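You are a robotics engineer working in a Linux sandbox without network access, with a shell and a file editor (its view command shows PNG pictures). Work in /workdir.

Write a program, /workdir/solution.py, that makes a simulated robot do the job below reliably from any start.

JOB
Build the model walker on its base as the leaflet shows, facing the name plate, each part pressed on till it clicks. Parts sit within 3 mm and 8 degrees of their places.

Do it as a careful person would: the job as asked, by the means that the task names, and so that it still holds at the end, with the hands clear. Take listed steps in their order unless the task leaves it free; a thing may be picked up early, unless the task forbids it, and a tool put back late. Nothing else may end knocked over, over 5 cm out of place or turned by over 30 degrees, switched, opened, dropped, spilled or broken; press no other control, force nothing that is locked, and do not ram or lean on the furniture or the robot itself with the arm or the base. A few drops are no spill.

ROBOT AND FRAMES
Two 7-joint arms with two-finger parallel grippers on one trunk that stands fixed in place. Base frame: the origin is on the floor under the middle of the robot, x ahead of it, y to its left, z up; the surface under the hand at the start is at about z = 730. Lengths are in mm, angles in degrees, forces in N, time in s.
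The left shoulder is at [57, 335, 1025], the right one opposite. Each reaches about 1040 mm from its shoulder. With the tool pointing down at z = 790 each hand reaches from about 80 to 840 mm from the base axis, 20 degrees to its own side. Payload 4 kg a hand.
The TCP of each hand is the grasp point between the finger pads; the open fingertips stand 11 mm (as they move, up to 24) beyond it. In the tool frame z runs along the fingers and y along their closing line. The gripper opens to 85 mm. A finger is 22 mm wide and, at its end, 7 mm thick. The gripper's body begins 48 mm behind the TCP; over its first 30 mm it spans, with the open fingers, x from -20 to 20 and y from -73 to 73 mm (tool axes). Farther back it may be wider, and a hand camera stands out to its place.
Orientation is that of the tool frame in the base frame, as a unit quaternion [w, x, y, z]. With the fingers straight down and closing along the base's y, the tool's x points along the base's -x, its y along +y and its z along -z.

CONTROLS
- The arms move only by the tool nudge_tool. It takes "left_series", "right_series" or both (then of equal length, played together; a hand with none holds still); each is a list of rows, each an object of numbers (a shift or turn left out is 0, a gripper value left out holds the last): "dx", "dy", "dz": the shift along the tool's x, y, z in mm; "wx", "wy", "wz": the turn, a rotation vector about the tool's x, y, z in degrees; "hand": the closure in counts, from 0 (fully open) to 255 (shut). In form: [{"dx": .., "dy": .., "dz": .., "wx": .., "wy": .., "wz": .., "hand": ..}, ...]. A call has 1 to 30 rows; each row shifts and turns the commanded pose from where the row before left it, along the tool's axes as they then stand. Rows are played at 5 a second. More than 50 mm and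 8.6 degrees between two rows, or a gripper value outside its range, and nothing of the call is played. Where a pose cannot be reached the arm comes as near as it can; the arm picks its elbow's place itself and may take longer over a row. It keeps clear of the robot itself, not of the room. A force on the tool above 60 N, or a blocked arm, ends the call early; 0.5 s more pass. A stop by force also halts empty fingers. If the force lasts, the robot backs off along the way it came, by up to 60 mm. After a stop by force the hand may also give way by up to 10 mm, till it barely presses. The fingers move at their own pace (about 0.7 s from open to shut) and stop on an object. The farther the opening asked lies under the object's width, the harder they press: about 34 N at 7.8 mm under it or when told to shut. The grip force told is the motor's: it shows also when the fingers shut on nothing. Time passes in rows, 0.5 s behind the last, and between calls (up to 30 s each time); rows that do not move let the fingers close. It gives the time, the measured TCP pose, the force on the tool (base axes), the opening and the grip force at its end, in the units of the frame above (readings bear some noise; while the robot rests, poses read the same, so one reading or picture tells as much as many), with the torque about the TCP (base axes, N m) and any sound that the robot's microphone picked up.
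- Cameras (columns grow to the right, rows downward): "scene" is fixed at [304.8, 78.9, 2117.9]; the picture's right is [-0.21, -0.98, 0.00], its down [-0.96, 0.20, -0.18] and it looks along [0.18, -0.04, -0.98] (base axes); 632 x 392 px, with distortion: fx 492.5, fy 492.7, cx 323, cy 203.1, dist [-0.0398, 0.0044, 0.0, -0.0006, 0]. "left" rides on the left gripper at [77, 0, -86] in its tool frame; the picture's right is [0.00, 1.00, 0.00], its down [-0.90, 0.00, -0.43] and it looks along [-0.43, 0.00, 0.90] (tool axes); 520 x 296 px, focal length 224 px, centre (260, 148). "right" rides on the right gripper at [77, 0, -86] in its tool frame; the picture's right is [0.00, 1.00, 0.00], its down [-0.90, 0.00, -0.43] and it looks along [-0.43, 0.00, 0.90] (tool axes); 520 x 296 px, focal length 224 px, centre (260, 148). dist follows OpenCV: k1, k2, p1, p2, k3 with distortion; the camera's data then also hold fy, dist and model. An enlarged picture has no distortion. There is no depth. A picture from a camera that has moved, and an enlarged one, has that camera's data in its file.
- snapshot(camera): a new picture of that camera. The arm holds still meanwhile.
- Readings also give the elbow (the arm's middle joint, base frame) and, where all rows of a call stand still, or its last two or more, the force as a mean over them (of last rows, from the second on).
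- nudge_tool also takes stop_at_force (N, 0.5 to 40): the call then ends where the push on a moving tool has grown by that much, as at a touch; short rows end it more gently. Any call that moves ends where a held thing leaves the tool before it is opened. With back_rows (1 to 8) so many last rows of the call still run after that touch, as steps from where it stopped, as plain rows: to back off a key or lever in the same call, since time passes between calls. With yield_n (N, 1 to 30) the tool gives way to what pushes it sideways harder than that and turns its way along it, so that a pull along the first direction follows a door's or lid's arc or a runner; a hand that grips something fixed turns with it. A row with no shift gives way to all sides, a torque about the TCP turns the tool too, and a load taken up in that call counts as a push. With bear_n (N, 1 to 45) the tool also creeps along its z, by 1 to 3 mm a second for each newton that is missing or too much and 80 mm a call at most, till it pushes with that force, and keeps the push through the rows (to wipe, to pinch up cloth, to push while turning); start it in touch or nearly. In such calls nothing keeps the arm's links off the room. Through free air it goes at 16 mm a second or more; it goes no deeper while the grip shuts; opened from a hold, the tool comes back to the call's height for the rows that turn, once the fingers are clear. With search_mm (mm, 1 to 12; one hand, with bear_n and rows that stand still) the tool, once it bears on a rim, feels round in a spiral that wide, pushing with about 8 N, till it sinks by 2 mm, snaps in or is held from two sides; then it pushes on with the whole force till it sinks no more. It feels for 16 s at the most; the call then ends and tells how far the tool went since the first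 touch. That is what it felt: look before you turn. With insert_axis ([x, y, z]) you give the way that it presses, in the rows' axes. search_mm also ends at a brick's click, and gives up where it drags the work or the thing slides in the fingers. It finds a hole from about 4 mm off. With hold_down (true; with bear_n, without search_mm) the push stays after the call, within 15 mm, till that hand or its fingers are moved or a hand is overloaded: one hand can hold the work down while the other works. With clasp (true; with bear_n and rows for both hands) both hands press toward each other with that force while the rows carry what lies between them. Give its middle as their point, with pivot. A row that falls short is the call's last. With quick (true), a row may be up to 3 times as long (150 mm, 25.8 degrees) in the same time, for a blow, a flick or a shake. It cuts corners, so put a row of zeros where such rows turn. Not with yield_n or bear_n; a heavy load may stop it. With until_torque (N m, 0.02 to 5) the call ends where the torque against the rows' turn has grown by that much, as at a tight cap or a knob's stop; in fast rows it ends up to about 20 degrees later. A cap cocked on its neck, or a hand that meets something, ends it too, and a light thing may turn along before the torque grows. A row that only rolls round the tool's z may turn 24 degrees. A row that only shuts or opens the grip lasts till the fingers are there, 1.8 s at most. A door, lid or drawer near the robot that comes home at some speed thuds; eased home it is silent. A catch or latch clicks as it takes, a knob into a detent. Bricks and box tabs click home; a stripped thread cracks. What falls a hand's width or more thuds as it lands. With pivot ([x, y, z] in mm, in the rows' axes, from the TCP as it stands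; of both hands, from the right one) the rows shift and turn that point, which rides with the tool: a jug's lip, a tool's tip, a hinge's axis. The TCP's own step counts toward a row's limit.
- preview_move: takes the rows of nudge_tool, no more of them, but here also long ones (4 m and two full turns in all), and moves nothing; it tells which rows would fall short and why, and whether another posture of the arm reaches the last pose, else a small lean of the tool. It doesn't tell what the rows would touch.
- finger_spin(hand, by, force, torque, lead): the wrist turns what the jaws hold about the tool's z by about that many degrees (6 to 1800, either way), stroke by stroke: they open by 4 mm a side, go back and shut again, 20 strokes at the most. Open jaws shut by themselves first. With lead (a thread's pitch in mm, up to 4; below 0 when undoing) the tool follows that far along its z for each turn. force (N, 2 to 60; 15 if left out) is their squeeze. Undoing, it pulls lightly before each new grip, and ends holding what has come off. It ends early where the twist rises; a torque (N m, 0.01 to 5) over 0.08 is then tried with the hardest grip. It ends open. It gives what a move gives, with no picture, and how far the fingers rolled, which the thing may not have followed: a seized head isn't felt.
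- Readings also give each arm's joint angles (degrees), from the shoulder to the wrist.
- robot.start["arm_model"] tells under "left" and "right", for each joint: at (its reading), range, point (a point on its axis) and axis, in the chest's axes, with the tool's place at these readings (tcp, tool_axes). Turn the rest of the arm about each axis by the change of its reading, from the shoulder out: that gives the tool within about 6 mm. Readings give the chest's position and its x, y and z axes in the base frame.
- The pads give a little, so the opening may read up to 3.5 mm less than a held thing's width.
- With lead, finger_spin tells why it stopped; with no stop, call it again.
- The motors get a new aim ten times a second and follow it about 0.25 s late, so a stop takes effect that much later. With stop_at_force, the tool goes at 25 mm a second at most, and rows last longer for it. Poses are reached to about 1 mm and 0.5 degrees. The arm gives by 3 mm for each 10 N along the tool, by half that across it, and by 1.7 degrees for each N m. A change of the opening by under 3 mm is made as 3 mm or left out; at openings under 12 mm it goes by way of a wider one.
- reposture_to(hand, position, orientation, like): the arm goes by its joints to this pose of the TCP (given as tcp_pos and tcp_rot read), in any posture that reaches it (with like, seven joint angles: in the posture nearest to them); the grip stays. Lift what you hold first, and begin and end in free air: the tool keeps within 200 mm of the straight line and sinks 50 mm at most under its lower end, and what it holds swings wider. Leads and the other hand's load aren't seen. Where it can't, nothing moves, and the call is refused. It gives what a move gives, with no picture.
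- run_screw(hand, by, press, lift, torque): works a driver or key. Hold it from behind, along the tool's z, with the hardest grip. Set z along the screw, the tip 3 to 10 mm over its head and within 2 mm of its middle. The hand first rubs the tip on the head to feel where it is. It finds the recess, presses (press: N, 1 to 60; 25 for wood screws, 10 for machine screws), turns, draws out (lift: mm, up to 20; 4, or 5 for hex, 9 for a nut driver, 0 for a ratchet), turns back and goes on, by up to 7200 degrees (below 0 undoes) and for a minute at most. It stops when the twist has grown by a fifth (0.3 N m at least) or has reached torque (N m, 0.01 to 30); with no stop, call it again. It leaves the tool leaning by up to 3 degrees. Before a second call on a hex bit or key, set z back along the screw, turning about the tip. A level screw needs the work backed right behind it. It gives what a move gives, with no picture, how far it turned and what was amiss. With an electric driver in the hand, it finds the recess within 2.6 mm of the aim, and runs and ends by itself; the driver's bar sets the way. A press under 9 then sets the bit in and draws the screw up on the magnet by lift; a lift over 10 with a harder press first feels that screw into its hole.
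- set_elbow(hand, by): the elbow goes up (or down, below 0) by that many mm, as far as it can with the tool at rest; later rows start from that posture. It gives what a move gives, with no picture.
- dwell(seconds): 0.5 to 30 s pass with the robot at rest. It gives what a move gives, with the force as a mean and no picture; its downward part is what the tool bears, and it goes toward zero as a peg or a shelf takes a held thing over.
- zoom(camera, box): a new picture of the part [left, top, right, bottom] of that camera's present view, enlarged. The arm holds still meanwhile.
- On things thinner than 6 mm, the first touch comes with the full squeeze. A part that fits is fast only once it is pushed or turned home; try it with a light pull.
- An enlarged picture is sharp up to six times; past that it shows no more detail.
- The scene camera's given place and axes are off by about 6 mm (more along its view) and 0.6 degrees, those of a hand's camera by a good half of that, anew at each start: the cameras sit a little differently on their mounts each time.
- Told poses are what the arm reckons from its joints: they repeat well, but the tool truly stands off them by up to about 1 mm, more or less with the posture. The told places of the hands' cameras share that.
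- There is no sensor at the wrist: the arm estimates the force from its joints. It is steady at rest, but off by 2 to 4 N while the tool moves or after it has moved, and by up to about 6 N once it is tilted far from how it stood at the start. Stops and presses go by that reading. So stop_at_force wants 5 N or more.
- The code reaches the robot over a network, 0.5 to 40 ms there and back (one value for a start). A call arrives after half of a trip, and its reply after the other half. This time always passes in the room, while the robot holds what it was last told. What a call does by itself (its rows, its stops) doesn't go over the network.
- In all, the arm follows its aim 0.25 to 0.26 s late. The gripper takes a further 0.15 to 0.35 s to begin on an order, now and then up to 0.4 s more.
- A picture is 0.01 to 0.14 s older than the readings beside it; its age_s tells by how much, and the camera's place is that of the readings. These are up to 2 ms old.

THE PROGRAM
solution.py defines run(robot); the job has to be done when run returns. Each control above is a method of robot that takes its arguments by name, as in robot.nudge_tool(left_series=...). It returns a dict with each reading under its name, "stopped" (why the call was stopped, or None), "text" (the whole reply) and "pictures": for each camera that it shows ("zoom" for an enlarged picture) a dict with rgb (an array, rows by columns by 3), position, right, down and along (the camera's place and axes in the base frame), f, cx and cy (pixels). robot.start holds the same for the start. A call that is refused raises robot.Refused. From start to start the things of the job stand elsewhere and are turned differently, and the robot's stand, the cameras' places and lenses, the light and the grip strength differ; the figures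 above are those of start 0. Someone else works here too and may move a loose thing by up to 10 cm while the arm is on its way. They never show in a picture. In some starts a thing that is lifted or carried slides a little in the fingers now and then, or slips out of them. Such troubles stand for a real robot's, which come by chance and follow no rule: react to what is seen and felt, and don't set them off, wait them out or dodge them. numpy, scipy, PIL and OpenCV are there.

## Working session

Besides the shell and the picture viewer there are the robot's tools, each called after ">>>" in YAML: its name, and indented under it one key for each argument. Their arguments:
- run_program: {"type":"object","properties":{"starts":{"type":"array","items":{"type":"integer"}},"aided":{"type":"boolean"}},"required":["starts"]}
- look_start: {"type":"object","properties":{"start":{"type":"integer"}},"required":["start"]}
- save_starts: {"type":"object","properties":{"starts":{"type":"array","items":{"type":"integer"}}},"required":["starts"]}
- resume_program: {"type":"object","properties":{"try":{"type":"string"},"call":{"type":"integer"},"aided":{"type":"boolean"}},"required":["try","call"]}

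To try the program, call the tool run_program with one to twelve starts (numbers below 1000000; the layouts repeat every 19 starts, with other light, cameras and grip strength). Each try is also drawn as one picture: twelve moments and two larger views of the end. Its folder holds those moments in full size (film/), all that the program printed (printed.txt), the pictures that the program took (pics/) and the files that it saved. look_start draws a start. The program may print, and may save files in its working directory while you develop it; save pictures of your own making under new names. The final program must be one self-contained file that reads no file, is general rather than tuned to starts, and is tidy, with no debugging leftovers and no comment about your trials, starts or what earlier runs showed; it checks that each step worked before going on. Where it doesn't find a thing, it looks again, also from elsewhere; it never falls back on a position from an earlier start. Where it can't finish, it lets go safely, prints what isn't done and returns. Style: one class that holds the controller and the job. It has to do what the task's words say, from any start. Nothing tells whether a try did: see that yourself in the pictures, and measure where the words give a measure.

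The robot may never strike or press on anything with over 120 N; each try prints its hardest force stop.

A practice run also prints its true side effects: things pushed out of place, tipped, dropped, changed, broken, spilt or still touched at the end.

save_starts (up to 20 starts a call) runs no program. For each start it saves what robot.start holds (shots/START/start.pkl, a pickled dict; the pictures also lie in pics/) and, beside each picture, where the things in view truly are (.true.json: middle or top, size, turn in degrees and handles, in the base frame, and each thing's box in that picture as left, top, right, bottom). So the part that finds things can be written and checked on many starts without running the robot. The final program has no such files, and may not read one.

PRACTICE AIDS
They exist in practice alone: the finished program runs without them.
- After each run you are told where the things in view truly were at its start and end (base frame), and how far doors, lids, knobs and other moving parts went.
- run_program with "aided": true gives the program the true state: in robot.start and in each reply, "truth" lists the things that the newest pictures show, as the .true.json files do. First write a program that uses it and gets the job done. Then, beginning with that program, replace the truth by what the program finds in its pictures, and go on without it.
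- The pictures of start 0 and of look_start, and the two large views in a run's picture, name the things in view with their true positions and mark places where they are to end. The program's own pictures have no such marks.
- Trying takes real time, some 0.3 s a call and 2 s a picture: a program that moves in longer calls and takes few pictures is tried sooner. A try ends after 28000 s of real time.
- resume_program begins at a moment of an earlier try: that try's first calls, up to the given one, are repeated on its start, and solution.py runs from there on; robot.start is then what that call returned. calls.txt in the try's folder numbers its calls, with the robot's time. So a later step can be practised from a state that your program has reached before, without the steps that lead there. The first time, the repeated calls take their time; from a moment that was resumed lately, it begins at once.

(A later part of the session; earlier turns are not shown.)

```bash
cd /workdir/dev; cat src/c_motion.py; sed -n 1,250p src/d_job.py
```

```text
# ---------------------------------------------------------------- hands, arms and the room

SIDE = {"left": 1, "right": -1}
SHOULDER, UPPER_ARM, FOREARM, WRIST = np.array([60.0, 330, 1025]), 421.0, 314.0, 310.0
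READY = np.array([-20.0, 24, -45, 95, 19, 69, 0])
PARKED = np.array([-60.0, 24, -55, 98, 21, 69, 100])
MAP_CORNER, MAP_SIZE = np.array([150, -700]), np.array([900, 1400])
LINE_OF_SIGHT = np.array([-0.62, 0, 0.785])
CLOSING = {"x": turn("z", 90), "y": np.eye(4), "z": turn("x", 90)}

# From cautious to bold: the mm taken to be free round the kit, those kept from loose parts by the fingers and from
# all things by the rest of the hand, and those by which the fingers open wider than a part.
MARGINS = [Record(free=5, fingers=5, hand=9, slack=16), Record(free=50, fingers=2, hand=7, slack=8),
           Record(free=50, fingers=1, hand=2, slack=6)]


def fingertip(gap):
    """How far the fingertips stand beyond the TCP at this opening."""
    return np.sqrt(57.2 ** 2 - (gap / 2 - 5.4) ** 2) - 32.5


def finger_shape(gap):
    """The fingers and palm, as they hide things from the hand's camera."""
    tip, inner = fingertip(gap), gap / 2
    bodies = [box(FINGER, (-21, 21), (-30, 30), (-90, -47))]
    for side in (-1, 1):
        bodies += [box(FINGER, (-11.5, 11.5), (side * inner, side * (inner + 15)), (tip - 40, tip + 0.7)),
                   loft(FINGER, (tip - 38, 0, side * (inner + 15), 30, 35), (-85, 0, side * 40, 41, 72))]
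    return Record(bodies=bodies)


def finger_points(width, gap):
    """Points round the room that the fingers take as they move between a thing's width and a wider gap."""
    points = []
    for back in np.r_[0, 0, 0, 0, 0, 3:39:3, 39:85:5]:
        half, outer = (11, 8) if back < 6 else (11, 15) if back < 39 else (15, 33) if back < 60 else (20, 40)
        ys = np.linspace(width / 2, gap / 2 + outer, 5 if back < 39 else 7)
        points += [(x, side * y, fingertip(width) - back) for x in (-half, half) for side in (-1, 1) for y in ys]
    points += [(x, side * y, fingertip(width)) for x in (-6.6, -2.2, 2.2, 6.6) for side in (-1, 1)
               for y in np.linspace(width / 2, gap / 2 + 8, 5)]
    return np.unique(points, axis=0)


HAND_POINTS = skin_of([box(DARK, (-20, 20), (-74, 74), (-98, -62)), box(DARK, (-20, 20), (-22, 22), (-62, -48)),
                       box(DARK, (-60, 42), (-42, 42), (-145, -85)), box(DARK, (42, 100), (-16, 16), (-120, -82)),
                       box(DARK, (-48, 88), (-48, 48), (-180, -140)), box(DARK, (-48, 48), (-48, 48), (-360, -180))],
                      pitch=26)[0]


def bulk_of(fingers, piece=None, tool=None):
    """Points round the whole hand, and round the part that it holds with the tool at this pose in the part's frame."""
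    return np.vstack([HAND_POINTS, fingers[::2], *([apply(inv(tool), piece.shell[::12])] if piece else [])])


def chain_of(start, hand):
    """The arm's joints in the base frame, from the robot's own model of it."""
    model, chest = start["arm_model"][hand], frame(start["chest position"], np.transpose(start["chest axes"]))
    return Record(side=SIDE[hand], at=np.array(model["at"]), range=np.array(model["range"]),
                  points=apply(chest, model["point"]), axes=unit(model["axis"] @ chest[:3, :3].T),
                  tool=chest @ frame(model["tcp"], Rotation.from_matrix(np.transpose(model["tool_axes"])).as_matrix()))


def posture(chain, joints):
    """The tool's pose at these joint angles, and a point on each joint and its axis."""
    turns = Rotation.from_rotvec(chain.axes * (joints - chain.at)[:, None], degrees=True).as_matrix()
    pose, points, axes = np.eye(4), np.empty((7, 3)), np.empty((7, 3))
    for i, (point, axis, rotation) in enumerate(zip(chain.points, chain.axes, turns)):
        points[i], axes[i] = pose[:3, :3] @ point + pose[:3, 3], pose[:3, :3] @ axis
        pose = pose @ frame(point - rotation @ point, rotation)
    return pose @ chain.tool, points, axes


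def follow(chain, joints, poses, margin=4):
    """The joints after the arm has followed the poses by least motion, or None if it cannot do so with ease."""
    for goal in poses:
        before = joints
        for _ in range(6):
            tool, points, axes = posture(chain, joints)
            error = np.r_[(goal - tool)[:3, 3] / 300, Rotation.from_matrix(goal[:3, :3] @ tool[:3, :3].T).as_rotvec()]
            if norm(error) < 0.004:
                break
            jacobian = np.c_[np.cross(axes, tool[:3, 3] - points) / 300, axes].T
            joints = joints + np.degrees(jacobian.T @ np.linalg.solve(jacobian @ jacobian.T + 1e-5 * np.eye(6), error))
        else:
            return None
        room = np.minimum(joints - chain.range[:, 0], chain.range[:, 1] - joints)
        elbow, wrist = points[3], points[5]
        if (room.min() < margin or room[3] < margin + 5 or abs(joints - before).max() > 28 or elbow[2] < TABLE + 260
                or wrist[0] < 170 or chain.side * wrist[1] < -330):
            return None
    return joints


def reach_cost(hand, tools, headroom):
    """How awkward the tool poses are for an arm that must also raise them by some headroom."""
    way = tools[:, :3, 2]
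    wrist = tools[:, :3, 3] - WRIST * way + (0, 0, headroom)
    span = wrist - SHOULDER * (1, SIDE[hand], 1)
    length, ahead = norm(span, axis=1), unit(span)
    inward = np.minimum((FOREARM ** 2 - UPPER_ARM ** 2 + length ** 2) / (2 * length * FOREARM), 1)
    up = unit((0, 0, 1) - ahead * ahead[:, 2:])
    forearm = ahead * inward[:, None] - up * np.sqrt(np.maximum(1 - inward ** 2, 0))[:, None]
    bend = np.degrees(np.arccos(np.clip(dot(forearm, way), -1, 1)))
    cost = (np.maximum(length - 680, 0) / 35) ** 2 + (np.maximum(bend - 98, 0) / 12) ** 2
    cost += (np.maximum(400 - length, 0) / 80) ** 2 + (np.maximum(-SIDE[hand] * wrist[:, 1], 0) / 250) ** 2
    fine = (length > 290) & (length < 730) & (bend < 114) & (wrist[:, 0] > 185) & (SIDE[hand] * wrist[:, 1] > -315)
    return np.where(fine, cost, np.inf)


def stamp(points, spread):
    """A height map, 1 mm to a cell, of the points, each widened by spread."""
    heights = np.full(MAP_SIZE, TABLE, np.float32)
    cells = np.clip(np.rint(points[:, :2] - MAP_CORNER).astype(int), 0, MAP_SIZE - 1)
    np.maximum.at(heights, tuple(cells.T), points[:, 2].astype(np.float32))
    return cv2.dilate(heights, cv2.getStructuringElement(cv2.MORPH_ELLIPSE, (2 * spread + 1,) * 2))


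def clearance(heights, poses, points):
    """For each pose, how far the points that ride with it stay above a height map."""
    placed = apply(poses.astype(np.float32), points.astype(np.float32))
    cells = np.clip((placed[..., :2] - (MAP_CORNER - 0.5).astype(np.float32)).astype(int), 0, MAP_SIZE - 1)
    return (placed[..., 2] - heights[cells[..., 0], cells[..., 1]]).min(-1)


def surroundings(points, leaflet, spare):
    """A height map of what may stand round the kit: leaflets behind it and other work on both sides.

    Where nothing is known, things are taken to begin that spare distance from the kit's outermost points.
    """
    xs, ys = [np.arange(size) + corner for size, corner in zip(MAP_SIZE, MAP_CORNER)]
    rim = points[ConvexHull(points[:, :2]).vertices]
    beside = abs(ys[:, None] - rim[:, 1])
    back = (rim[:, 0] + spare - 0.1 * beside).max(1)
    if leaflet:
        foot = np.maximum(leaflet.x + leaflet.slope * (ys - leaflet.span.mean()), (rim[:, 0] + 5 - beside / 2).max(1))
        back = np.where(abs(ys - leaflet.span.mean()) < np.ptp(leaflet.span) / 2 + 70, foot, back)
    aside = np.maximum(rim[:, 1].min() - ys, ys - rim[:, 1].max()) - spare
    return (TABLE + np.maximum(np.clip((xs[:, None] - back) * 2, 0, 290),
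                               np.clip((aside - 20) * 1.2, 0, 125))).astype(np.float32)


def routes(start, goal, heights, points):
    """Ways from one tool pose to another that rise over all that is between, one for each sense of rolling."""
    lean = untwist(swing(start[:3, 2], goal[:3, 2]))
    least = untwist(inv(twist(lean) @ start) @ goal)[5]
    for roll in (least, least - 360 * np.sign(least)):
        count = int(max(norm((goal - start)[:3, 3]) / 28, np.hypot(norm(lean), roll) / 8)) + 2
        shares = np.linspace(0, 1, count)
        poses = np.array([twist(lean * share) @ start @ turn("z", roll * share) for share in shares])
        poses[:, :3, 3] = start[:3, 3] + np.outer(shares, (goal - start)[:3, 3])
        needed = poses[:, 2, 3] + np.maximum(14 - clearance(heights, poses, points), 0)
        poses[:, 2, 3] = np.minimum(np.maximum.accumulate(needed), np.maximum.accumulate(needed[::-1])[::-1])
        stops = [start, *poses, goal]
        yield [pose for a, b in zip(stops, stops[1:]) if norm(a - b) > 1e-3 for pose in line(a, b, 45, 8.5)]


def grips_of(piece, pinches):
    """All sound ways to hold a part: the tool's pose in the part's frame, by direction and depth of reach."""
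    grips = []
    sideways, deep = [a.ravel() for a in np.meshgrid(np.arange(-12, 12.1), np.r_[-5:12, 12:25:2])]
    for axis, middle, width in pinches:
        for angle in range(0, 360, 15):
            axes = frame(middle) @ CLOSING[axis] @ turn("y", angle)
            x, y, z = apply(inv(axes), piece.shell).T
            on_face = abs(abs(y) - width / 2) < 0.35
            proud = abs(y) > width / 2 + 0.45
            under = (abs(x[on_face] - sideways[:, None]) < 11) & (z[on_face] < deep[:, None])
            area = np.minimum((under & (y[on_face] > 0)).sum(1), (under & (y[on_face] < 0)).sum(1))
            blocked = ((abs(x[proud] - sideways[:, None]) < 12) & (z[proud] < deep[:, None] + 1)).any(1)
            depth = deep - z[abs(x) < 35].min()
            good = np.nonzero((area > 25) & ~blocked & (depth < 58))[0]
            if len(good):
                tools = np.array([axes @ shift(sideways[i], 0, deep[i] - fingertip(width)) for i in good])
                cost = 60 / np.minimum(area[good], 300) + (sideways[good] / 14) ** 2 + (deep[good] / 40) ** 2
                grips.append(Record(tools=tools, costs=cost, depths=depth[good], width=width,
                                    firm=(axis, middle, width) in piece.pinches))
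    return grips


# ---------------------------------------------------------------- the job

class WalkerBuilder:
    """Finds the kit's parts and presses them together. A step that goes wrong raises RuntimeError."""

    def __init__(self, robot):
        self.robot, self.reading = robot, robot.start
        self.parts = kit()
        self.built = ["base"]
        self.shapes = {"walker": joined([self.parts["base"]]), **self.parts}
        self.poses = {}
        self.chains = {hand: chain_of(robot.start, hand) for hand in HANDS}
        self.aims = {hand: self.tool(hand) for hand in HANDS}
        self.cameras = {name: Record(first=picture, gains=white_balance(picture["rgb"]), correction=np.eye(4))
                        for name, picture in robot.start["pictures"].items()}
        for hand in HANDS:
            self.cameras[hand].mount = inv(self.tool(hand)) @ camera_pose(self.cameras[hand].first)
        self.hand = None
        self.held = None
        self.clicks = 0
        self.unchecked = False
        self.last_seen = {}
        self.bad_grips = []
        self.askew = []
        self.rooms = [np.full(MAP_SIZE, TABLE + 125, np.float32)] * len(MARGINS)
        self.rim = self.bounds = None
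        self.boldness = 0

    def say(self, text):
        print(f"{self.reading['time_s']:6.1f} s  {text}")

    # ------------------------------------------------------------ moving

    def tool(self, hand=None):
        w, *xyz = self.reading[f"{hand or self.hand}_tcp_rot"]
        return frame(self.reading[f"{hand or self.hand}_tcp_pos"], Rotation.from_quat([*xyz, w]).as_matrix())

    def joints(self, hand=None):
        return np.array(self.reading[f"{hand or self.hand}_joint angles"])

    def gap(self):
        return self.reading[f"{self.hand}_finger_gap"]

    def lift_force(self):
        return self.reading[f"{self.hand}_wrist_force"][2]

    def rows(self, poses):
        steps = [untwist(inv(a) @ b) for a, b in zip([self.aims[self.hand], *poses], poses)]
        return [dict(zip(("dx", "dy", "dz", "wx", "wy", "wz"), map(float, step))) for step in steps]

    def nudge(self, rows, **options):
        self.reading = self.robot.nudge_tool(**{f"{self.hand}_series": rows}, **options)
        heard = self.reading.get("heard", "")
        self.clicks += "snap" in heard
        if heard not in ("", "snap"): self.say(f"heard {heard!r}")  #DEV
        if self.reading["stopped"] or "pop" in heard:
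            self.aims[self.hand] = self.tool()
        self.unchecked |= "pop" in heard
        if self.held and self.gap() < 0.5 * self.held.width:
            name, self.held = self.held.name, None
            self.lose(name, self.tool()[:3, 3])
            raise RuntimeError(f"the {name} slipped out of the fingers")
        if "pop" in heard:
            raise RuntimeError("a joint has come apart")
        return self.reading["stopped"]

    def play(self, poses, **options):
        """Take the working hand through the poses."""
        for first in range(0, len(poses), 30):
            batch = poses[first:first + 30]
            stopped = self.nudge(self.rows(batch), **options)
            if stopped:
                raise RuntimeError(f"the move was {stopped}")
            self.aims[self.hand] = batch[-1]

    def slide(self, goal, stride=20.0, **options):
        self.play(line(self.aims[self.hand], goal, stride), **options)

    def steer(self, goal):
        """Go to a near pose in free air, and learn how far pushing has made the robot's aim drift."""
        self.slide(goal)
        most = np.array([2.5, 2.5, 1])
        drift = np.clip((self.tool() - goal)[:3, 3], -most, most)
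        turned = np.clip(untwist(inv(goal) @ self.tool()), -1.5, 1.5) * (0, 0, 0, 1, 1, 1)
        self.aims[self.hand] = shift(*0.6 * drift) @ goal @ twist(0.6 * turned)

    def set_gap(self, gap):
        self.nudge([{"hand": int(np.clip((85.2 - gap) * 3, 0, 255))}])

    def reachable(self, poses):
        """Ask the robot whether the hand could go through the poses."""
        poses = poses[::-1][::len(poses) // 30 + 1][::-1]
        try:
            reply = self.robot.preview_move(**{f"{self.hand}_series": self.rows(poses)})
        except self.robot.Refused:
            return True
        return "fall short" not in reply["text"]

    def bulk(self):
        fingers = finger_points(self.gap(), self.gap())
        return bulk_of(fingers, self.parts[self.held.name], self.held.tool) if self.held else bulk_of(fingers)

    @staticmethod
    def ways(chain, joints, start, goal, ground, bulk):
        """The routes between two tool poses that an arm can follow, each with the joints at its end."""
        for poses in routes(start, goal, ground.wide, bulk):
            after = follow(chain, joints, poses)
            if after is not None:
                yield poses, after

    def travel(self, goal):
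        """Bring the working hand, with what it holds, over all things to a pose; tell whether there was a way."""
        ground, start, bulk = self.ground(self.held.name if self.held else None), self.aims[self.hand], self.bulk()
        choices = [poses for poses, _ in self.ways(self.chains[self.hand], self.joints(), start, goal, ground, bulk)]
        if self.held and not choices:
            choices = routes(start, goal, ground.wide, bulk)
        for poses in choices:
            if not poses or self.reachable(poses):
                self.play(poses)
                if apart(self.tool(), goal)[0] > 8:
                    self.aims[self.hand] = self.tool()
                    raise RuntimeError("the hand fell short of its pose")
                return True
        return False

    def rise(self):
        """Draw the working hand up and toward its shoulder, well over all things on the table."""
        self.aims[self.hand] = now = self.tool()
        if now[2, 3] < TABLE + 250:
            back = unit(SHOULDER[:2] * (1, SIDE[self.hand]) - now[:2, 3]) * np.clip(now[0, 3] - 450, 0, 120)
            goal = shift(*back, TABLE + 265 - now[2, 3]) @ now
            if not self.travel(goal):
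                self.slide(shift(z=TABLE + 215 - now[2, 3]) @ now, 40)
                self.slide(goal, 40)

    def assume(self, joints):
        """Raise the working hand and put its arm into a known posture."""
        self.rise()
        pose = posture(self.chains[self.hand], joints)[0]
        *xyz, w = Rotation.from_matrix(pose[:3, :3]).as_quat().tolist()
        try:
            self.reading = self.robot.reposture_to(hand=self.hand, position=pose[:3, 3].tolist(),
                                                   orientation=[w, *xyz], like=joints.tolist())
        except self.robot.Refused as refusal:
            raise RuntimeError(f"the arm cannot change its posture: {refusal}") from refusal
        self.aims[self.hand] = self.tool() if self.reading["stopped"] else pose

    def use(self, hand):
        """Make this the working hand, or none; the one that worked till now is parked."""
        if self.hand not in (None, hand):
            self.assume(np.r_[PARKED[:6], np.clip(self.joints()[6], -120, 120)])
        self.hand = hand

    def go(self, goal):
        """Bring the empty working hand to a pose, if need be by way of its ready posture."""
        if not self.travel(goal):
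            self.assume(READY)
            if not self.travel(goal):
                raise RuntimeError("the hand finds no way to its pose")

    # ------------------------------------------------------------ looking

    def zoom(self, name, low, high):
        camera = self.cameras[name]
        size = np.array(camera.first["rgb"].shape[1::-1])
        half = size * np.clip(((high - low) / size).max(), 1 / 6, 1) / 2
        middle = np.clip((low + high) / 2, half, size - half)
        reply = self.robot.zoom(camera=name, box=np.rint(np.r_[middle - half, middle + half]).astype(int).tolist())
        return reply["pictures"]["zoom"]

    def pixels_of(self, name, pose, points):
        return project(Record(**lens_of(self.cameras[name].first), pose=pose), points)

    def look(self, points=None, margin=10.0):
        """A view from the working hand: of the room round the points, or else as wide as it can be."""
        camera = self.cameras[self.hand]
        if points is None:
            picture = self.robot.snapshot(camera=self.hand)["pictures"][self.hand]
        else:
            around = (points[:, None] + margin * np.r_[np.eye(3), -np.eye(3)]).reshape(-1, 3)
            pixels = self.pixels_of(self.hand, self.tool() @ camera.mount, around)
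            picture = self.zoom(self.hand, pixels.min(0), pixels.max(0))
        view = develop(picture, camera, self.rim)
        view.picture, view.tool = picture, camera_pose(picture) @ inv(camera.mount)
        view.hiding = [(finger_shape(self.gap()), view.tool)]
        return view

    def overview(self, low, high):
        """Enlarged views from the scene camera that cover the table between two corners."""
        camera = self.cameras["scene"]
        size = np.array(camera.first["rgb"].shape[1::-1])
        table = level_grid(low, ((high - low) / 10).astype(int) + 1, TABLE + 15, 10).reshape(-1, 3)
        pixels = np.clip(self.pixels_of("scene", camera_pose(camera.first) @ camera.correction, table), 0, size - 1)
        tile, corner = size / 3, pixels.min(0)
        tiles = np.unique(((pixels - corner) // (tile - 4)), axis=0) * (tile - 4) + corner - 2
        return [develop(self.zoom("scene", at, at + tile), camera, self.rim) for at in tiles]

    def others(self, name):
        """Shape and pose of every known thing but one."""
        carried = self.held and self.held.name not in self.built
        poses = {**self.poses, self.held.name: self.held_pose()} if carried else self.poses
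        return [(self.shapes[other], pose) for other, pose in poses.items() if other != name]

    def lose(self, name, spot):
        self.poses.pop(name, None)
        self.last_seen[name] = spot

    def judge(self, view, name, pose, spread, axes=np.eye(4), others=None, reaches=(4, 2, 1)):
        """Fit a thing to a view: its pose, and a score that is over 1 where colours and edges agree with it."""
        others = self.others(name) if others is None else others
        pose, agree = fit([view], self.shapes[name], pose, spread, axes, others, reaches)
        return Record(pose=pose, score=overlap(view, self.shapes[name], pose, others) + 0.6 * agree)

    def levelled(self, name, pose):
        """The pose laid exactly on the table, or None if it is no way for the thing to lie there."""
        shape = self.shapes[name]
        rest = max(shape.rests, key=lambda rest: rest[2, :3] @ pose[2, :3])
        turned = pose[:3, :3] @ rest[:3, :3].T
        yaw = np.degrees(np.arctan2(turned[1, 0] - turned[0, 1], turned[0, 0] + turned[1, 1]))
        level = turn("z", yaw) @ rest
        level = shift(*(apply(pose, shape.centre) - apply(level, shape.centre))[:2], TABLE) @ level
        distance, angle = apart(level, pose, shape.centre)
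        return level if distance < 3 and angle < 5 else None

    def lay(self, name, pose):
        level = self.levelled(name, pose)
        self.poses[name] = pose if level is None else level

    def find_near(self, view, name, radius):
        """The best fit of a thing that lies as it was last seen, but may be shifted and turned on the table."""
        shape, level = self.shapes[name], self.levelled(name, self.poses[name])
        pose, spread = (self.poses[name], ANYHOW) if level is None else (level, ON_TABLE)
        if name == "walker":
            pose, spread = upright(pose), STANDING
        spot = apply(pose, shape.centre)[:2]
        found = search([view], shape, [shift(*-spot, -TABLE) @ pose], spot, radius)
        guesses = [pose] + [guess for score, guess in found[:4] if score > found[0][0] - 0.15]
        return max((self.judge(view, name, guess, spread) for guess in guesses), key=lambda result: result.score)

    def survey(self):
        """Find the base, the parts and the leaflet in the scene camera's pictures."""
        self.rim = table_rim(develop(self.cameras["scene"].first, self.cameras["scene"]))
        low, high = np.array([330.0, -420]), np.array([880.0, 420])
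        views = self.overview(low, high + (100, 0))
        patches = blobs(views, low, high, (1, 1, 1, 0))
        self.poses = {}
        for laid_out in (True, False):
            offers = []
            for name, piece in self.parts.items():
                for spot, area in patches:
```

```bash
cd /workdir/dev; sed -n 250,530p src/d_job.py
```

```text
                for spot, area in patches:
                    if name not in self.poses and (area > 6000) == (name == "base"):
                        found = search(views, piece, piece.rests[:1] if laid_out else piece.rests, spot, 14)
                        offers += [(score, name, pose) for score, pose in found[:1] if score > 0.72]
            for _, name, pose in sorted(offers, key=lambda offer: (offer[1] == "head", -offer[0])):
                spot = apply(pose, self.parts[name].centre)
                gaps = [norm((apply(at, shape.shell) - spot)[:, :2], axis=1).min() for shape, at in self.others(name)]
                if name not in self.poses and min(gaps, default=np.inf) > 6:
                    self.poses[name] = pose
        if "base" not in self.poses:
            raise RuntimeError("the base is not to be seen")
        self.poses["walker"] = self.poses.pop("base")
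        self.mark_room(views)
        return views

    def mark_room(self, views):
        """Map what stands round the kit, for each set of margins."""
        points = np.vstack([apply(pose, shape.corners) for shape, pose in self.others(None)])
        leaflet = leaflet_foot(views, self.others(None))
        self.say(f"leaflet {leaflet}")  #DEV
        self.rooms = [surroundings(points, leaflet, margins.free) for margins in MARGINS]
        self.bounds = points.min(0)[:2], points.max(0)[:2]

    def find_anywhere(self, views, name, low, high):
        """The best fit of a thing that may lie any way up between two corners, on the table or on the base."""
        shape, found = self.shapes[name], []
        masked = [without(view, self.others(name)) for view in views]
        for spot, area in blobs(masked, low, high, (0, 1, 0, 0) if name == "walker" else (1, 0, 1, 1)):
            places = [(TABLE, ON_TABLE)]
            if name != "walker" and norm(spot - self.poses["walker"][:2, 3]) < 85:
                places += [(TABLE + 7, ANYHOW), (TABLE + 14, ANYHOW)]
            for floor, spread in places:
                found += [(score, guess, spread)
                          for score, guess in search(masked, shape, shape.rests, spot, 12 + np.sqrt(area) / 3, floor)]
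        results = [Record(score=0.0)]
        for _, guess, spread in sorted(found, key=lambda item: -item[0])[:16]:
            spot = apply(guess, shape.centre)
            view = min(views, key=lambda view: abs(project(view, spot) / view.size - 0.5).max())
            results.append(self.judge(view, name, guess, spread))
        return max(results, key=lambda result: result.score)

    def relocate(self, name, spot, least=0.7):
        """Find a thing that is no longer where it was: from the hand over that spot, else from the scene camera."""
        self.say(f"looking for the {name}")
        best, spot, distance = Record(score=0.0), np.r_[spot[:2], TABLE], 170
        if name == "walker":
            distance += self.shapes[name].corners[:, 2].max()
            self.slide(shift(z=max(TABLE + distance - 80 - self.tool()[2, 3], 0)) @ self.aims[self.hand], 40)
        for goal in self.viewpoints(spot, distance):
            if best.score < SURE and self.travel(goal):
                self.robot.dwell(seconds=1)
                result = self.find_anywhere([self.look(spot[None], 130)], name, spot[:2] - 170, spot[:2] + 170)
                best = max(best, result, key=lambda result: result.score)
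                self.say(f"  from the hand: {result.score:.2f}")  #DEV
        if best.score < LIKELY:
            hand = self.hand
            self.use(None)
            self.use(hand)
            low, high = self.bounds[0] - 130, self.bounds[1] + 130
            result = self.find_anywhere(self.overview(low, high), name, low, high)
            best = max(best, result, key=lambda result: result.score)
            self.say(f"  from the scene: {result.score:.2f}")  #DEV
        if best.score < least:
            raise RuntimeError(f"the {name} is nowhere to be seen")
        self.poses[name] = best.pose
        self.say(f"  the {name} is at {apply(best.pose, self.shapes[name].centre).round()} up {best.pose[2, :3].round(2)}")  #DEV

    def viewpoints(self, target, distance, lean=None):
        """Tool poses that aim the working hand at a point from its shoulder's side, rolled to four sides."""
        toward = SHOULDER[:2] * (1, SIDE[self.hand]) - target[:2]
        lean = np.clip((norm(toward) - 480) / 9, 0, 32) if lean is None else lean
        heading = np.degrees(np.arctan2(toward[1], toward[0]))
        return [frame(target) @ turn("z", heading) @ turn("y", lean - 180) @ shift(z=-distance) @ turn("z", roll)
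                for roll in (180, 90, 0, -90)]

    def calibrate(self):
        """Measure the base from several sides, and with it how the working hand's camera sits and sees colours."""
        camera, base, views = self.cameras[self.hand], self.shapes["walker"], []
        self.set_gap(85)
        self.assume(READY)
        for goal in self.viewpoints(apply(self.poses["walker"], (0, 0, 14)), 105):
            if not self.travel(goal):
                continue
            if not views:
                camera.gains = white_balance(self.look().picture["rgb"])
            view = self.look(apply(self.poses["walker"], base.corners), 12 if views else 30)
            result = self.find_near(view, "walker", 12 if views else 36)
            if result.score < 0.9:
                raise RuntimeError("the base is not where it was seen")
            self.poses["walker"] = result.pose
            views.append(view)
        if len(views) < 3:
            raise RuntimeError("the base cannot be seen from enough sides")
        pose, agree = fit(views, base, self.poses["walker"], STANDING, reaches=(9, 5, 3, 1.5, 1),
                          mount=(4, 4, 4, 0.5, 0.5, 0.5))
        camera.correction = inv(camera_pose(views[0].picture)) @ views[0].pose
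        self.poses["walker"] = pose
        soil = sample(views[0].rgb, project(views[0], apply(pose, level_grid((-36, -36), (25, 25), 14, 3))))
        soil = np.median(soil, (0, 1))
        camera.gains[1] *= 1 + np.clip((hue_of(soil) - SOIL_HUE) * (soil[0] - soil[2]) / soil[1], -0.05, 0.05)
        self.say(f"{self.hand} camera is off by {untwist(camera.correction).round(1)}, edges agree {agree:.2f}")  #DEV
        if agree < 0.35:
            camera.correction = np.eye(4)
            raise RuntimeError("the views of the base do not agree")

    # ------------------------------------------------------------ planning

    def ground(self, without):
        """Height maps of all but one thing: a close one for the fingers and a wide one for the rest of the hand."""
        points = {name: apply(pose, self.shapes[name].shell) for name, pose in self.poses.items() if name != without}
        walker = points.pop("walker", np.zeros((0, 3)))
        loose, margins = np.vstack([walker[:0], *points.values()]), MARGINS[self.boldness]
        close = np.max([self.rooms[self.boldness], stamp(walker, 2), stamp(loose, margins.fingers)], 0)
        return Record(close=close, wide=cv2.dilate(close, np.ones((2 * margins.hand + 1,) * 2)), spare=margins.hand - 1)

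    def free_spots(self, piece, ground):
        """Up to two places among the parts where one can be set down."""
        free = np.zeros(MAP_SIZE, np.uint8)
        (x0, y0), (x1, y1) = [(corner - MAP_CORNER).astype(int) for corner in self.bounds]
        free[x0:x1, y0:y1] = 1
        xs, ys = np.indices(MAP_SIZE) + MAP_CORNER[:, None, None]
        free[(xs - self.rim[0, 3]) * self.rim[0, 0] + (ys - self.rim[1, 3]) * self.rim[1, 0] < 10] = 0
        inside = cv2.distanceTransform(free, cv2.DIST_L2, 5)
        clear = cv2.distanceTransform((ground.close < TABLE + 1).astype(np.uint8), cv2.DIST_L2, 5)
        worth = np.minimum(clear, 90) - 0.1 * abs(xs - 540) - 0.04 * abs(ys)
        worth[(inside < piece.radius) | (clear < piece.radius + 5)] = -np.inf
        spots = []
        while len(spots) < 2 and np.isfinite(worth.max()):
            spots.append(np.unravel_index(worth.argmax(), worth.shape) + MAP_CORNER)
            worth[np.hypot(xs - spots[-1][0], ys - spots[-1][1]) < 130] = -np.inf
        return spots

    @staticmethod
    def useful_grips(families, stances, slack):
        """Of each direction of reach, the best grips that leave the fingers room in two of the stances."""
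        grips = []
        for family in families:
            gap = min(family.width + slack, 85)
            fingers = finger_points(family.width, gap)
            costs = []
            for pose, heights in stances:
                tools = pose @ family.tools
                if tools[0, 2, 2] < -0.3:
                    room = clearance(heights, tools, fingers)
                    costs.append(np.where(room > 1.5, family.costs + (np.maximum(4 - room, 0) / 4) ** 2, np.inf))
            pairs = [a + b for i, a in enumerate(costs) for b in costs[i:]]
            for i in {pair.argmin() for pair in pairs if np.isfinite(pair.min())}:
                grips += [Record(tool=family.tools[i] @ turn("z", roll), cost=family.costs[i], width=family.width,
                                 gap=gap, fingers=fingers, standoff=family.depths[i] + 18, firm=family.firm)
                          for roll in (0, 180)]
        return grips

    @staticmethod
    def place_costs(pose, grips, ground, seated):
        """For each hand and grip, how awkward it is to hold the part at this pose."""
        tools = pose @ np.array([grip.tool for grip in grips])
        lean = np.degrees(np.arccos(np.clip(-tools[:, 2, 2], -1, 1)))
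        gaze = np.degrees(np.arccos(np.clip(-tools[:, 2, :3] @ LINE_OF_SIGHT, -1, 1)))
        cost = (lean / 30) ** 2 + (gaze / 42) ** 4 if seated else (lean / 60) ** 2 + (gaze / 75) ** 4
        cost += np.array([grip.cost for grip in grips]) * (2 if seated else 0.5)
        costs = np.array([cost + reach_cost(hand, tools, 40 if seated else 25) for hand in HANDS])
        costs[:, (lean > 72) | np.array([seated and not grip.firm for grip in grips])] = np.inf
        live = np.nonzero(np.isfinite(costs).any(0))[0]
        for i, room in zip(live, clearance(ground.wide, tools[live], HAND_POINTS)):
            if room < ground.spare or clearance(ground.close, tools[i], grips[i].fingers) < 1.4:
                costs[:, i] = np.inf
        return costs

    def waiting_pose(self, name, target, seated):
        """Where a carried part stops to be looked at, before it goes down to the target."""
        return shift(z=10) @ (target @ self.parts[name].hover if seated else shift(z=8) @ target)

    def rehearse(self, name, move, joints, start, ground, crowded):
        """Whether an arm that starts so can fetch the part, bring it to the move's target and draw back."""
        chain, grip = self.chains[move.hand], move.grip
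        grasp, release = move.source @ grip.tool, move.target @ grip.tool
        approach, retreat = [pose @ shift(z=-grip.standoff) for pose in (grasp, release)]
        waiting = self.waiting_pose(name, move.target, move.seated) @ grip.tool
        passes = np.array(line(grasp, approach, 6) + line(release, retreat, 6))
        if clearance(ground.close, passes, grip.fingers).min() < 1:
            return False
        laden = bulk_of(grip.fingers, self.parts[name], grip.tool)
        for _, joints in self.ways(chain, joints, start, approach, crowded, bulk_of(grip.fingers)):
            joints = follow(chain, joints, [grasp])
            if joints is not None:
                for _, joints in self.ways(chain, joints, grasp, waiting, ground, laden):
                    if follow(chain, joints, [shift(z=-6) @ release, release, retreat]) is not None:
                        return True
        return False

    def look_closer(self, name):
        """Measure a part and its neighbours from the nearer hand, so that narrower margins will do."""
        spot = apply(self.poses[name], self.parts[name].centre)
        self.use("left" if spot[1] > 0 else "right")
        self.assume(READY)
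        if not any(self.travel(goal) for goal in self.viewpoints(spot, 170)):
            return
        for other, pose in list(self.poses.items()):
            if other != "walker" and norm(apply(pose, self.parts[other].centre) - spot) < 130:
                result = self.find_near(self.look(apply(pose, self.parts[other].corners), 24), other, 24)
                self.say(f"  closer {other} {result.score:.2f} {np.round(apart(pose, result.pose, self.parts[other].centre), 1)}")  #DEV
                if result.score > LIKELY:
                    self.lay(other, result.pose)
                elif other == name:
                    self.relocate(name, spot)

    def plan(self, name):
        """The next move for a part, with as wide margins as allow one."""
        for self.boldness in range(len(MARGINS)):
            for widely in (False, True):
                moves = self.cheapest_moves(name, widely)
                if moves:
                    moves[0].chain = moves  #DEV
                    return moves[0]
            if self.boldness == 0:
                self.look_closer(name)
        raise RuntimeError(f"there is no way to bring the {name} to its seat")

    def cheapest_moves(self, name, widely):
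        """The cheapest chain of moves that takes a part to its seat, or None. Between moves it rests on the table.

        A wide search also tries the part's handles and all its ways to lie square.
        """
        piece, ground, crowded = self.parts[name], self.ground(name), self.ground(None)
        now, seat = self.poses[name], self.poses["walker"] @ piece.seat
        nearest = [max(piece.rests, key=lambda rest: rest[2, :3] @ up) for up in (now[2, :3], (0, 0, 1))]
        rests = [rest for rest in piece.rests if any(rest is other for other in nearest)
                 or widely and abs(rest[2, :3]).max() > 0.94]
        flat = np.full(MAP_SIZE, TABLE, np.float32)
        stances = [(now, ground.close), (seat, ground.close), *[(shift(500, 0, TABLE) @ rest, flat) for rest in rests]]
        families = grips_of(piece, [*piece.pinches, *piece.handles * widely])
        grips = self.useful_grips(families, stances, MARGINS[self.boldness].slack)
        for grip in grips:
            grip.cost += sum(1.5 for other, tool in self.bad_grips if other == name and apart(tool, grip.tool)[1] < 8)
        places = [now, *[shift(*spot, TABLE) @ turn("z", yaw) @ rest for spot in self.free_spots(piece, ground)
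                         for rest in rests for yaw in range(0, 360, 60 if widely else 30)], seat]
        costs = np.array([self.place_costs(pose, grips, ground, pose is seat) for pose in places], np.float32)
        turns = np.array([[apart(a, b)[1] for b in places] for a in places], np.float32)
        fares = 3 + turns / 300 + np.diag(np.full(len(places), np.inf))
        totals = costs[:, None] + costs[None] + fares[..., None, None].astype(np.float32)
        totals[0] += 0.6 * np.array([hand != self.hand for hand in HANDS])[:, None]
        tried = {}
        for _ in range(60):
            edges = totals.min((2, 3))
            remaining = np.r_[np.full(len(places) - 1, np.inf), 0]
            for _ in range(4):
                remaining[1:-1] = (edges + remaining).min(1)[1:-1]
            if not np.isfinite((edges[0] + remaining).min()):
                break
            at, moves = 0, []
            while at < len(places) - 1:
                to = (edges[at] + remaining).argmin()
                arm_number, grip_number = np.unravel_index(totals[at, to].argmin(), totals.shape[2:])
                key = at, to, arm_number, grip_number
                move = Record(hand=HANDS[arm_number], grip=grips[grip_number], source=places[at], target=places[to],
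                              seated=places[to] is seat, afresh=False)
                if key not in tried:
                    move.afresh = at > 0 or not self.rehearse(name, move, self.joints(move.hand),
                                                              self.aims[move.hand], ground, crowded)
                    tried[key] = move
                    if move.afresh and not self.rehearse(name, move, READY, posture(self.chains[move.hand], READY)[0],
                                                         ground, crowded):
                        totals[key] = np.inf
                        totals[at, :, arm_number, grip_number] += 0.5
                        totals[:, to, arm_number, grip_number] += 0.5
                        break
                moves.append(tried[key])
                at = to
            else:
                return moves
        return None
```

```bash
cd /workdir/dev; sed -n 1,290p src/e_exec.py
```

```text
    # ------------------------------------------------------------ handling

    def settle(self, goal, point, **options):
        """Go straight to a pose, then take out what the arm's friction has left of the way at a point of the tool."""
        self.slide(goal, **options)
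        for _ in range(2):
            miss = apply(goal, point) - apply(self.tool(), point)
            if norm(miss) > 0.8:
                self.play([shift(*np.clip(0.8 * miss, -2, 2)) @ self.aims[self.hand]])

    def has_room(self, name, goal, width):
        """Whether the working hand has room round a part at this tool pose."""
        ground = self.ground(name)
        return (clearance(ground.close, goal, finger_points(width, min(width + 6, 85))) > -0.5
                and clearance(ground.wide, goal, HAND_POINTS) > 0)

    def check_place(self, target):
        """Make sure that the held part, as it now sits in the fingers, can be brought to the target."""
        held = self.held
        distance, angle = apart(held.planned, held.tool)
        if (distance > 2.5 or angle > 4) and not self.has_room(held.name, target @ held.tool, held.width):
            raise RuntimeError(f"the {held.name} has shifted too far in the fingers")
        if not self.reachable(line(self.aims[self.hand], shift(z=-4) @ target @ held.tool)):
            raise RuntimeError(f"the arm does not reach the place for the {held.name}")

    def approach(self, move):
        self.use(move.hand)
        if move.afresh:
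            self.assume(READY)
        self.go(move.source @ move.grip.tool @ shift(z=-move.grip.standoff - 10))
        self.set_gap(move.grip.gap)

    def grasp(self, name, pose, grip):
        self.settle(pose @ grip.tool, (0, 0, fingertip(grip.width)), stride=6, stop_at_force=9)
        off = untwist(inv(pose @ grip.tool) @ self.tool())
        self.set_gap(0)
        self.say(f"  gap {self.gap()} of {grip.width}, force {self.reading[self.hand + '_gripper_force']} off {off.round(1)}")  #DEV
        if abs(self.gap() - grip.width) > 4:
            self.set_gap(grip.gap)
            raise RuntimeError(f"the fingers did not close on the {name}")
        self.held = Record(name=name, width=grip.width, standoff=grip.standoff, planned=grip.tool,
                           tool=grip.tool @ twist(off * (1, 0, 1, 0, 1, 0)))

    def fetch(self, name, move):
        """Take a part; tell whether it still lay as the move supposes."""
        piece, grip = self.parts[name], move.grip
        self.approach(move)
        for glance in range(5):
            before, radius = self.poses[name], 9 if glance else 24
            result = self.find_near(self.look(apply(before, piece.corners), radius), name, radius)
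            self.say(f"  sight {result.score:.2f} moved {np.round(apart(before, result.pose, piece.centre), 1)}")  #DEV
            if result.score < LIKELY:
                self.lose(name, apply(before, piece.centre))
                return False
            self.lay(name, result.pose)
            pose = self.poses[name]
            distance, angle = apart(move.source, pose, piece.centre)
            if distance > 20 or angle > 15 or not self.has_room(name, pose @ grip.tool, grip.width):
                return False
            if glance and max(apart(before, pose, piece.centre)) < 1.8:
                break
            self.slide(pose @ grip.tool @ shift(z=6 - grip.standoff))
        else:
            return False
        if not self.reachable(line(self.aims[self.hand], pose @ grip.tool)):
            return False
        self.grasp(name, pose, grip)
        return True

    def held_pose(self):
        return self.tool() @ inv(self.held.tool)

    def carry(self, target, seated):
        if not self.travel(self.waiting_pose(self.held.name, target, seated) @ self.held.tool):
            raise RuntimeError(f"there is no way to carry the {self.held.name}")

    def let_go(self):
        held, self.held = self.held, None
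        self.set_gap(held.width + min(MARGINS[self.boldness].slack, 12))
        self.slide(self.aims[self.hand] @ shift(z=-held.standoff), 15)

    def see_held(self):
        """Measure how the part sits between the fingers. It counts as having slid only where that fits far better."""
        held, piece = self.held, self.parts[self.held.name]
        view = self.look(apply(self.held_pose(), piece.corners), 14)
        guess, pinch = view.tool @ inv(held.tool), view.tool @ shift(z=fingertip(held.width) - 8)
        held.sight = unit(apply(guess, piece.centre) - view.pose[:3, 3])
        across = unit(np.cross(view.tool[:3, 1], held.sight))
        axes = frame(axes=np.c_[across, np.cross(held.sight, across), held.sight])

        def slid(x, z, angle):
            return pinch @ shift(x, 0, z) @ turn("y", angle) @ inv(pinch) @ guess

        def merit(result):
            distance, angle = apart(result.pose, guess, piece.centre)
            return result.score - min(0.04 + 0.016 * angle + 0.015 * distance, 0.25) * (result is not fast)

        fast = self.judge(view, held.name, guess, HELD_FAST, axes)
        results = [fast] + [self.judge(view, held.name, slid(0, 0, angle), PIVOTED, axes) for angle in range(-8, 9, 4)]
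        if max(result.score for result in results) < SURE:
            poses = [slid(x, z, angle) for x in (-7, 0, 7) for z in (-7, 0, 7) for angle in range(-42, 43, 6)]
            poses.sort(key=lambda pose: -overlap(view, piece, pose, self.others(held.name)))
            results += [self.judge(view, held.name, pose, IN_FINGERS, view.tool) for pose in poses[:5]]
        best = max(results, key=merit)
        aside, _, deeper = (best.pose @ inv(guess) @ pinch - pinch)[:3, 3] @ axes[:3, :3]
        if aside > 2.6:  # it has slid toward the fingertips, and so away from the camera too
            best.pose = shift(*held.sight * (1.25 * (aside - 1) - deeper)) @ best.pose
        self.say(f"  held {fast.score:.2f} {max(r.score for r in results[1:]):.2f} {'fast' if best is fast else 'LOOSE'} changed {untwist(inv(held.tool) @ inv(best.pose) @ view.tool).round(1)}")  #DEV
        if best.score < 0.8:
            raise RuntimeError(f"the {held.name} cannot be made out between the fingers")
        held.tool = inv(best.pose) @ view.tool

    def assembly(self, names):
        return joined([self.parts[name] for name in names])

    def set_built(self, names):
        self.built = [name for name in self.parts if name in names]
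        self.shapes["walker"] = self.assembly(self.built)

    def see_mounted(self, view, names, walker, spread):
        """The walker's pose as some of its parts show it, with the play in their joints, and how well they agree."""
        others = [(self.parts[name], walker @ self.parts[name].seat) for name in self.built if name not in names]
        return max((fit([view], self.assembly(names), walker, spread, np.eye(4), others + self.others("walker"), reaches)
                    for reaches in ((4, 2, 1), (7, 4, 2, 1))), key=lambda result: result[1])

    def see_footing(self, view):
        """Measure the place of the round base, and its heading if the name plate shows; tell whether both were seen."""
        walker = self.poses["walker"]
        edges = visible_edges(view, self.parts["base"], walker, self.others(None))
        plate = (edges.coloured & (edges.points[:, 1] < -57)).sum() > 20
        pose, agree = self.see_mounted(view, ["base"], walker, STANDING if plate else UNTURNED)
        self.say(f"  footing {agree:.2f} plate {(edges.coloured & (edges.points[:, 1] < -57)).sum()} changed {untwist(inv(self.poses['walker']) @ pose)[[0, 1, 5]].round(1)}")  #DEV
        if agree < 0.58 or max(apart(pose, walker)) > 8:
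            return False
        self.poses["walker"] = upright(pose)
        return plate

    def see_offset(self, view, name):
        """The twist by which a built part sits off its seat, or None if it is not plainly seen."""
        walker, seat = self.poses["walker"], self.parts[name].seat
        pose, agree = self.see_mounted(view, [name], walker, IN_JOINT)
        self.say(f"    {name} {agree:.2f} {untwist(inv(walker @ seat) @ pose @ seat).round(1)} misfit {misfit(self.parts[name], untwist(inv(walker @ seat) @ pose @ seat)):.1f}")  #DEV
        return untwist(inv(walker @ seat) @ pose @ seat) if agree > PLAIN else None

    def vantages(self, names):
        """Clear tool poses round the held part's waiting place, by how much the camera sees of the named parts."""
        camera, held, walker = self.cameras[self.hand], self.held, self.poses["walker"]
        piece, shape = self.parts[held.name], self.assembly(names)

        def shown(tool):
            view = Record(**lens_of(camera.first), pose=tool @ camera.mount, hiding=[(finger_shape(self.gap()), tool)])
            others = [(self.shapes["walker"], walker), (piece, tool @ inv(held.tool))]
            return visible_edges(view, shape, walker, others).worth.sum() / norm((view.pose - walker)[:3, 3])

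        waiting = self.waiting_pose(held.name, walker @ piece.seat, True) @ held.tool
        tools = np.array([shift(x, y, 12) @ waiting for x in (-45, 0, 45) for y in (-45, 0, 45)])
        tools[:, 2, 3] += np.maximum(14 - clearance(self.ground(held.name).wide, tools, self.bulk()), 0)
        return sorted(tools, key=shown, reverse=True)

    def see_bearers(self, view, walker):
        """The walker's pose in a view, and the fits of the parts under the held one; None if it has been moved."""
        whole = self.judge(view, "walker", walker, STANDING)
        self.say(f"  walker {whole.score:.2f} changed {untwist(inv(walker) @ whole.pose).round(1)}")  #DEV
        if whole.score < SURE:
            moved = self.find_near(view, "walker", 20)
            whole = moved if moved.score > max(whole.score + 0.15, SURE) else whole
        bearers = {name: self.see_mounted(view, [name], whole.pose, IN_JOINT)
                   for name in self.parts[self.held.name].parents if name != "base"}
        if whole.score < LIKELY and not any(agree > PLAIN for _, agree in bearers.values()):
            self.relocate("walker", walker[:3, 3])
        elif max(apart(whole.pose, walker)) > 7:
            self.poses["walker"] = whole.pose
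        else:
            return whole.pose, bearers
        return None

    def see_seat(self):
        """Carry the held part to where its seat is in plain view, and measure that."""
        piece = self.parts[self.held.name]
        for _ in range(4):
            walker = upright(self.poses["walker"])
            if not any(self.travel(tool) for tool in self.vantages(piece.parents)):
                self.carry(walker @ piece.seat, True)
            view = self.look(apply(walker, self.assembly(piece.parents + piece.beside).corners), 12)
            sighting = self.see_bearers(view, walker)
            if sighting:
                break
        else:
            raise RuntimeError("the walker cannot be made out")
        walker, bearers = sighting
        if not bearers:
            self.poses["walker"] = walker
        seat, tip, play = walker @ piece.seat, (0, 0, piece.peg_height), np.zeros(3)
        for name, (pose, agree) in bearers.items():
            corners = apply(self.parts[name].seat, self.parts[name].corners)
            sunk = apply(walker, corners)[:, 2].min() - apply(pose, corners)[:, 2].min()
            sight = apply(seat, tip) - view.pose[:3, 3]
            seen = apply(pose @ piece.seat, tip) + sight * sunk / min(sight[2], -0.6 * norm(sight))
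            play += (seen - apply(seat, tip)) * (agree > PLAIN) / len(bearers)
            self.say(f"  play {agree:.2f} {(seen - apply(seat, tip)).round(1)} turned {untwist(inv(walker) @ pose)[3:].round(1)}")  #DEV
        return shift(*play) @ seat

    def set_down(self, target):
        """Stand the held part on the table at the target."""
        held, piece = self.held, self.parts[self.held.name]
        self.carry(target, False)
        self.see_held()
        self.check_place(target)
        self.slide(shift(z=4) @ target @ held.tool, 8, stop_at_force=9)
        foot = apply(inv(target @ held.tool), (*apply(target, piece.centre)[:2], TABLE))
        self.settle(shift(z=-0.3) @ target @ held.tool, foot, stride=2)
        self.poses[held.name] = target
        self.let_go()

    def lower(self, depth):
        """Sink till the hand or what it holds touches something."""
        start = self.aims[self.hand]
        self.nudge(self.rows(line(start, shift(z=-depth) @ start, max(3, depth / 29))), stop_at_force=5)
        self.aims[self.hand] = self.tool()

    def put_aside(self):
        """Set the held part down on a free spot, whichever way up the grip allows."""
        held, piece = self.held, self.parts[self.held.name]
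        ground, now = self.ground(held.name), self.held_pose()
        grip = Record(tool=held.tool, cost=0, fingers=finger_points(held.width, min(held.width + 12, 85)))
        spots = self.free_spots(piece, ground)
        places = [shift(*spot, TABLE) @ turn("z", yaw) @ rest for spot in spots
                  for rest in piece.rests if abs(rest[2, :3]).max() > 0.94 for yaw in range(0, 360, 45)]
        costs = [self.place_costs(shift(z=1.5) @ place, [grip], ground, False)[HANDS.index(self.hand), 0]
                 + apart(place, now)[1] / 90 - place[2, 2] for place in places]
        for i in np.argsort(costs)[:12]:
            if np.isfinite(costs[i]) and self.travel(shift(z=20) @ places[i] @ held.tool):
                break
        else:
            if spots:
                self.travel(shift(*(spots[0] - apply(now, piece.centre)[:2])) @ self.tool())
        self.lower(apply(self.held_pose(), piece.corners)[:, 2].min() - TABLE + 5)
        self.poses[held.name] = self.held_pose()
        self.let_go()

    # ------------------------------------------------------------ pressing

    def push(self, piece, height):
        """Press down from this height over the seat, ease off, and tell what stopped the part.

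        A shoulder is pressed slantwise, toward the hip, or the torso would be levered off.
        """
        clicks, resting, start = self.clicks, self.lift_force(), self.tool()[:3, 3]
        inward = -unit(self.poses["walker"][:2, :2] @ piece.seat[:2, 3]) * piece.overhung
        heights, drift, force, outcome = [np.inf, np.inf, np.inf, height], np.zeros(2), 0.0, None
        trace = ""  #DEV
        while outcome is None:
            step, astray = 1 if force > piece.most - 3 else 2, drift - inward * max(drift @ inward, 0)
            aside = np.clip(0.6 * (np.clip(astray, -0.9, 0.9) - astray), -0.6, 0.6) + 0.38 * step * inward * (force > 3)
            self.play([shift(*aside, -step) @ self.aims[self.hand]])
            drift, force = self.tool()[:2, 3] - start[:2], self.lift_force() - resting
            heights.append(height + self.tool()[2, 3] - start[2])
            trace += f" {heights[-1]:.1f}/{force:.0f}" + f"/{drift @ inward:.1f}" * piece.overhung  #DEV
            at_limit = force > piece.most or heights[-1] < -5 or drift @ inward < -3.2 or len(heights) > 36
            if self.clicks > clicks:
                outcome = "click" if heights[-1] < 2.5 or at_limit else None
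            elif heights[-1] > piece.peg_height - 3.5 and heights[-4] - heights[-1] < 0.8:
                outcome = "tip"
            elif at_limit:
                outcome = "jam" if force > 6 else "miss"
        self.say(f"  push{trace} {outcome}")  #DEV
        self.slide(shift(z=0.5) @ self.tool(), 6)
        return "click" if self.clicks > clicks else outcome, heights[-1]

    def press(self, seat):
        """Push the held part onto its peg. Where it lands on the tip, it is lifted and tried on the next likeliest spot.

        The height of the tip also tells how far the picture has misjudged the joint along its line of sight.
        """
        held, piece = self.held, self.parts[self.held.name]
        spots = level_grid((-7, -7), (29, 29), 0, 0.5).reshape(-1, 3)[:, :2]
        catches, untried = norm(spots[:, None] - spots, axis=2) < 1.2, np.ones(len(spots))
        rising, error, tips = held.sight / min(held.sight[2], -0.6), np.zeros(3), []
        for _ in range(9):
            if tips:
                self.steer(shift(z=3) @ self.tool())
            belief = untried * np.exp(-norm(spots - error[:2], axis=1) ** 2 / 4)
            aside = spots[(catches @ belief).argmax()]
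            for height in error[2] + piece.peg_height + np.array([3.2, 2.2, 1.2]):
                self.steer(shift(*aside, height) @ seat @ held.tool)
            tried = (self.held_pose() - seat)[:3, 3]
            outcome, height = self.push(piece, tried[2] - error[2])
            self.say(f"  aside {aside} air {tried.round(1)} landed {(self.held_pose() - seat)[:3, 3].round(1)}")  #DEV
            if outcome == "click":
                height = max(height + error[2], 0 if piece.overhung else -4)
```

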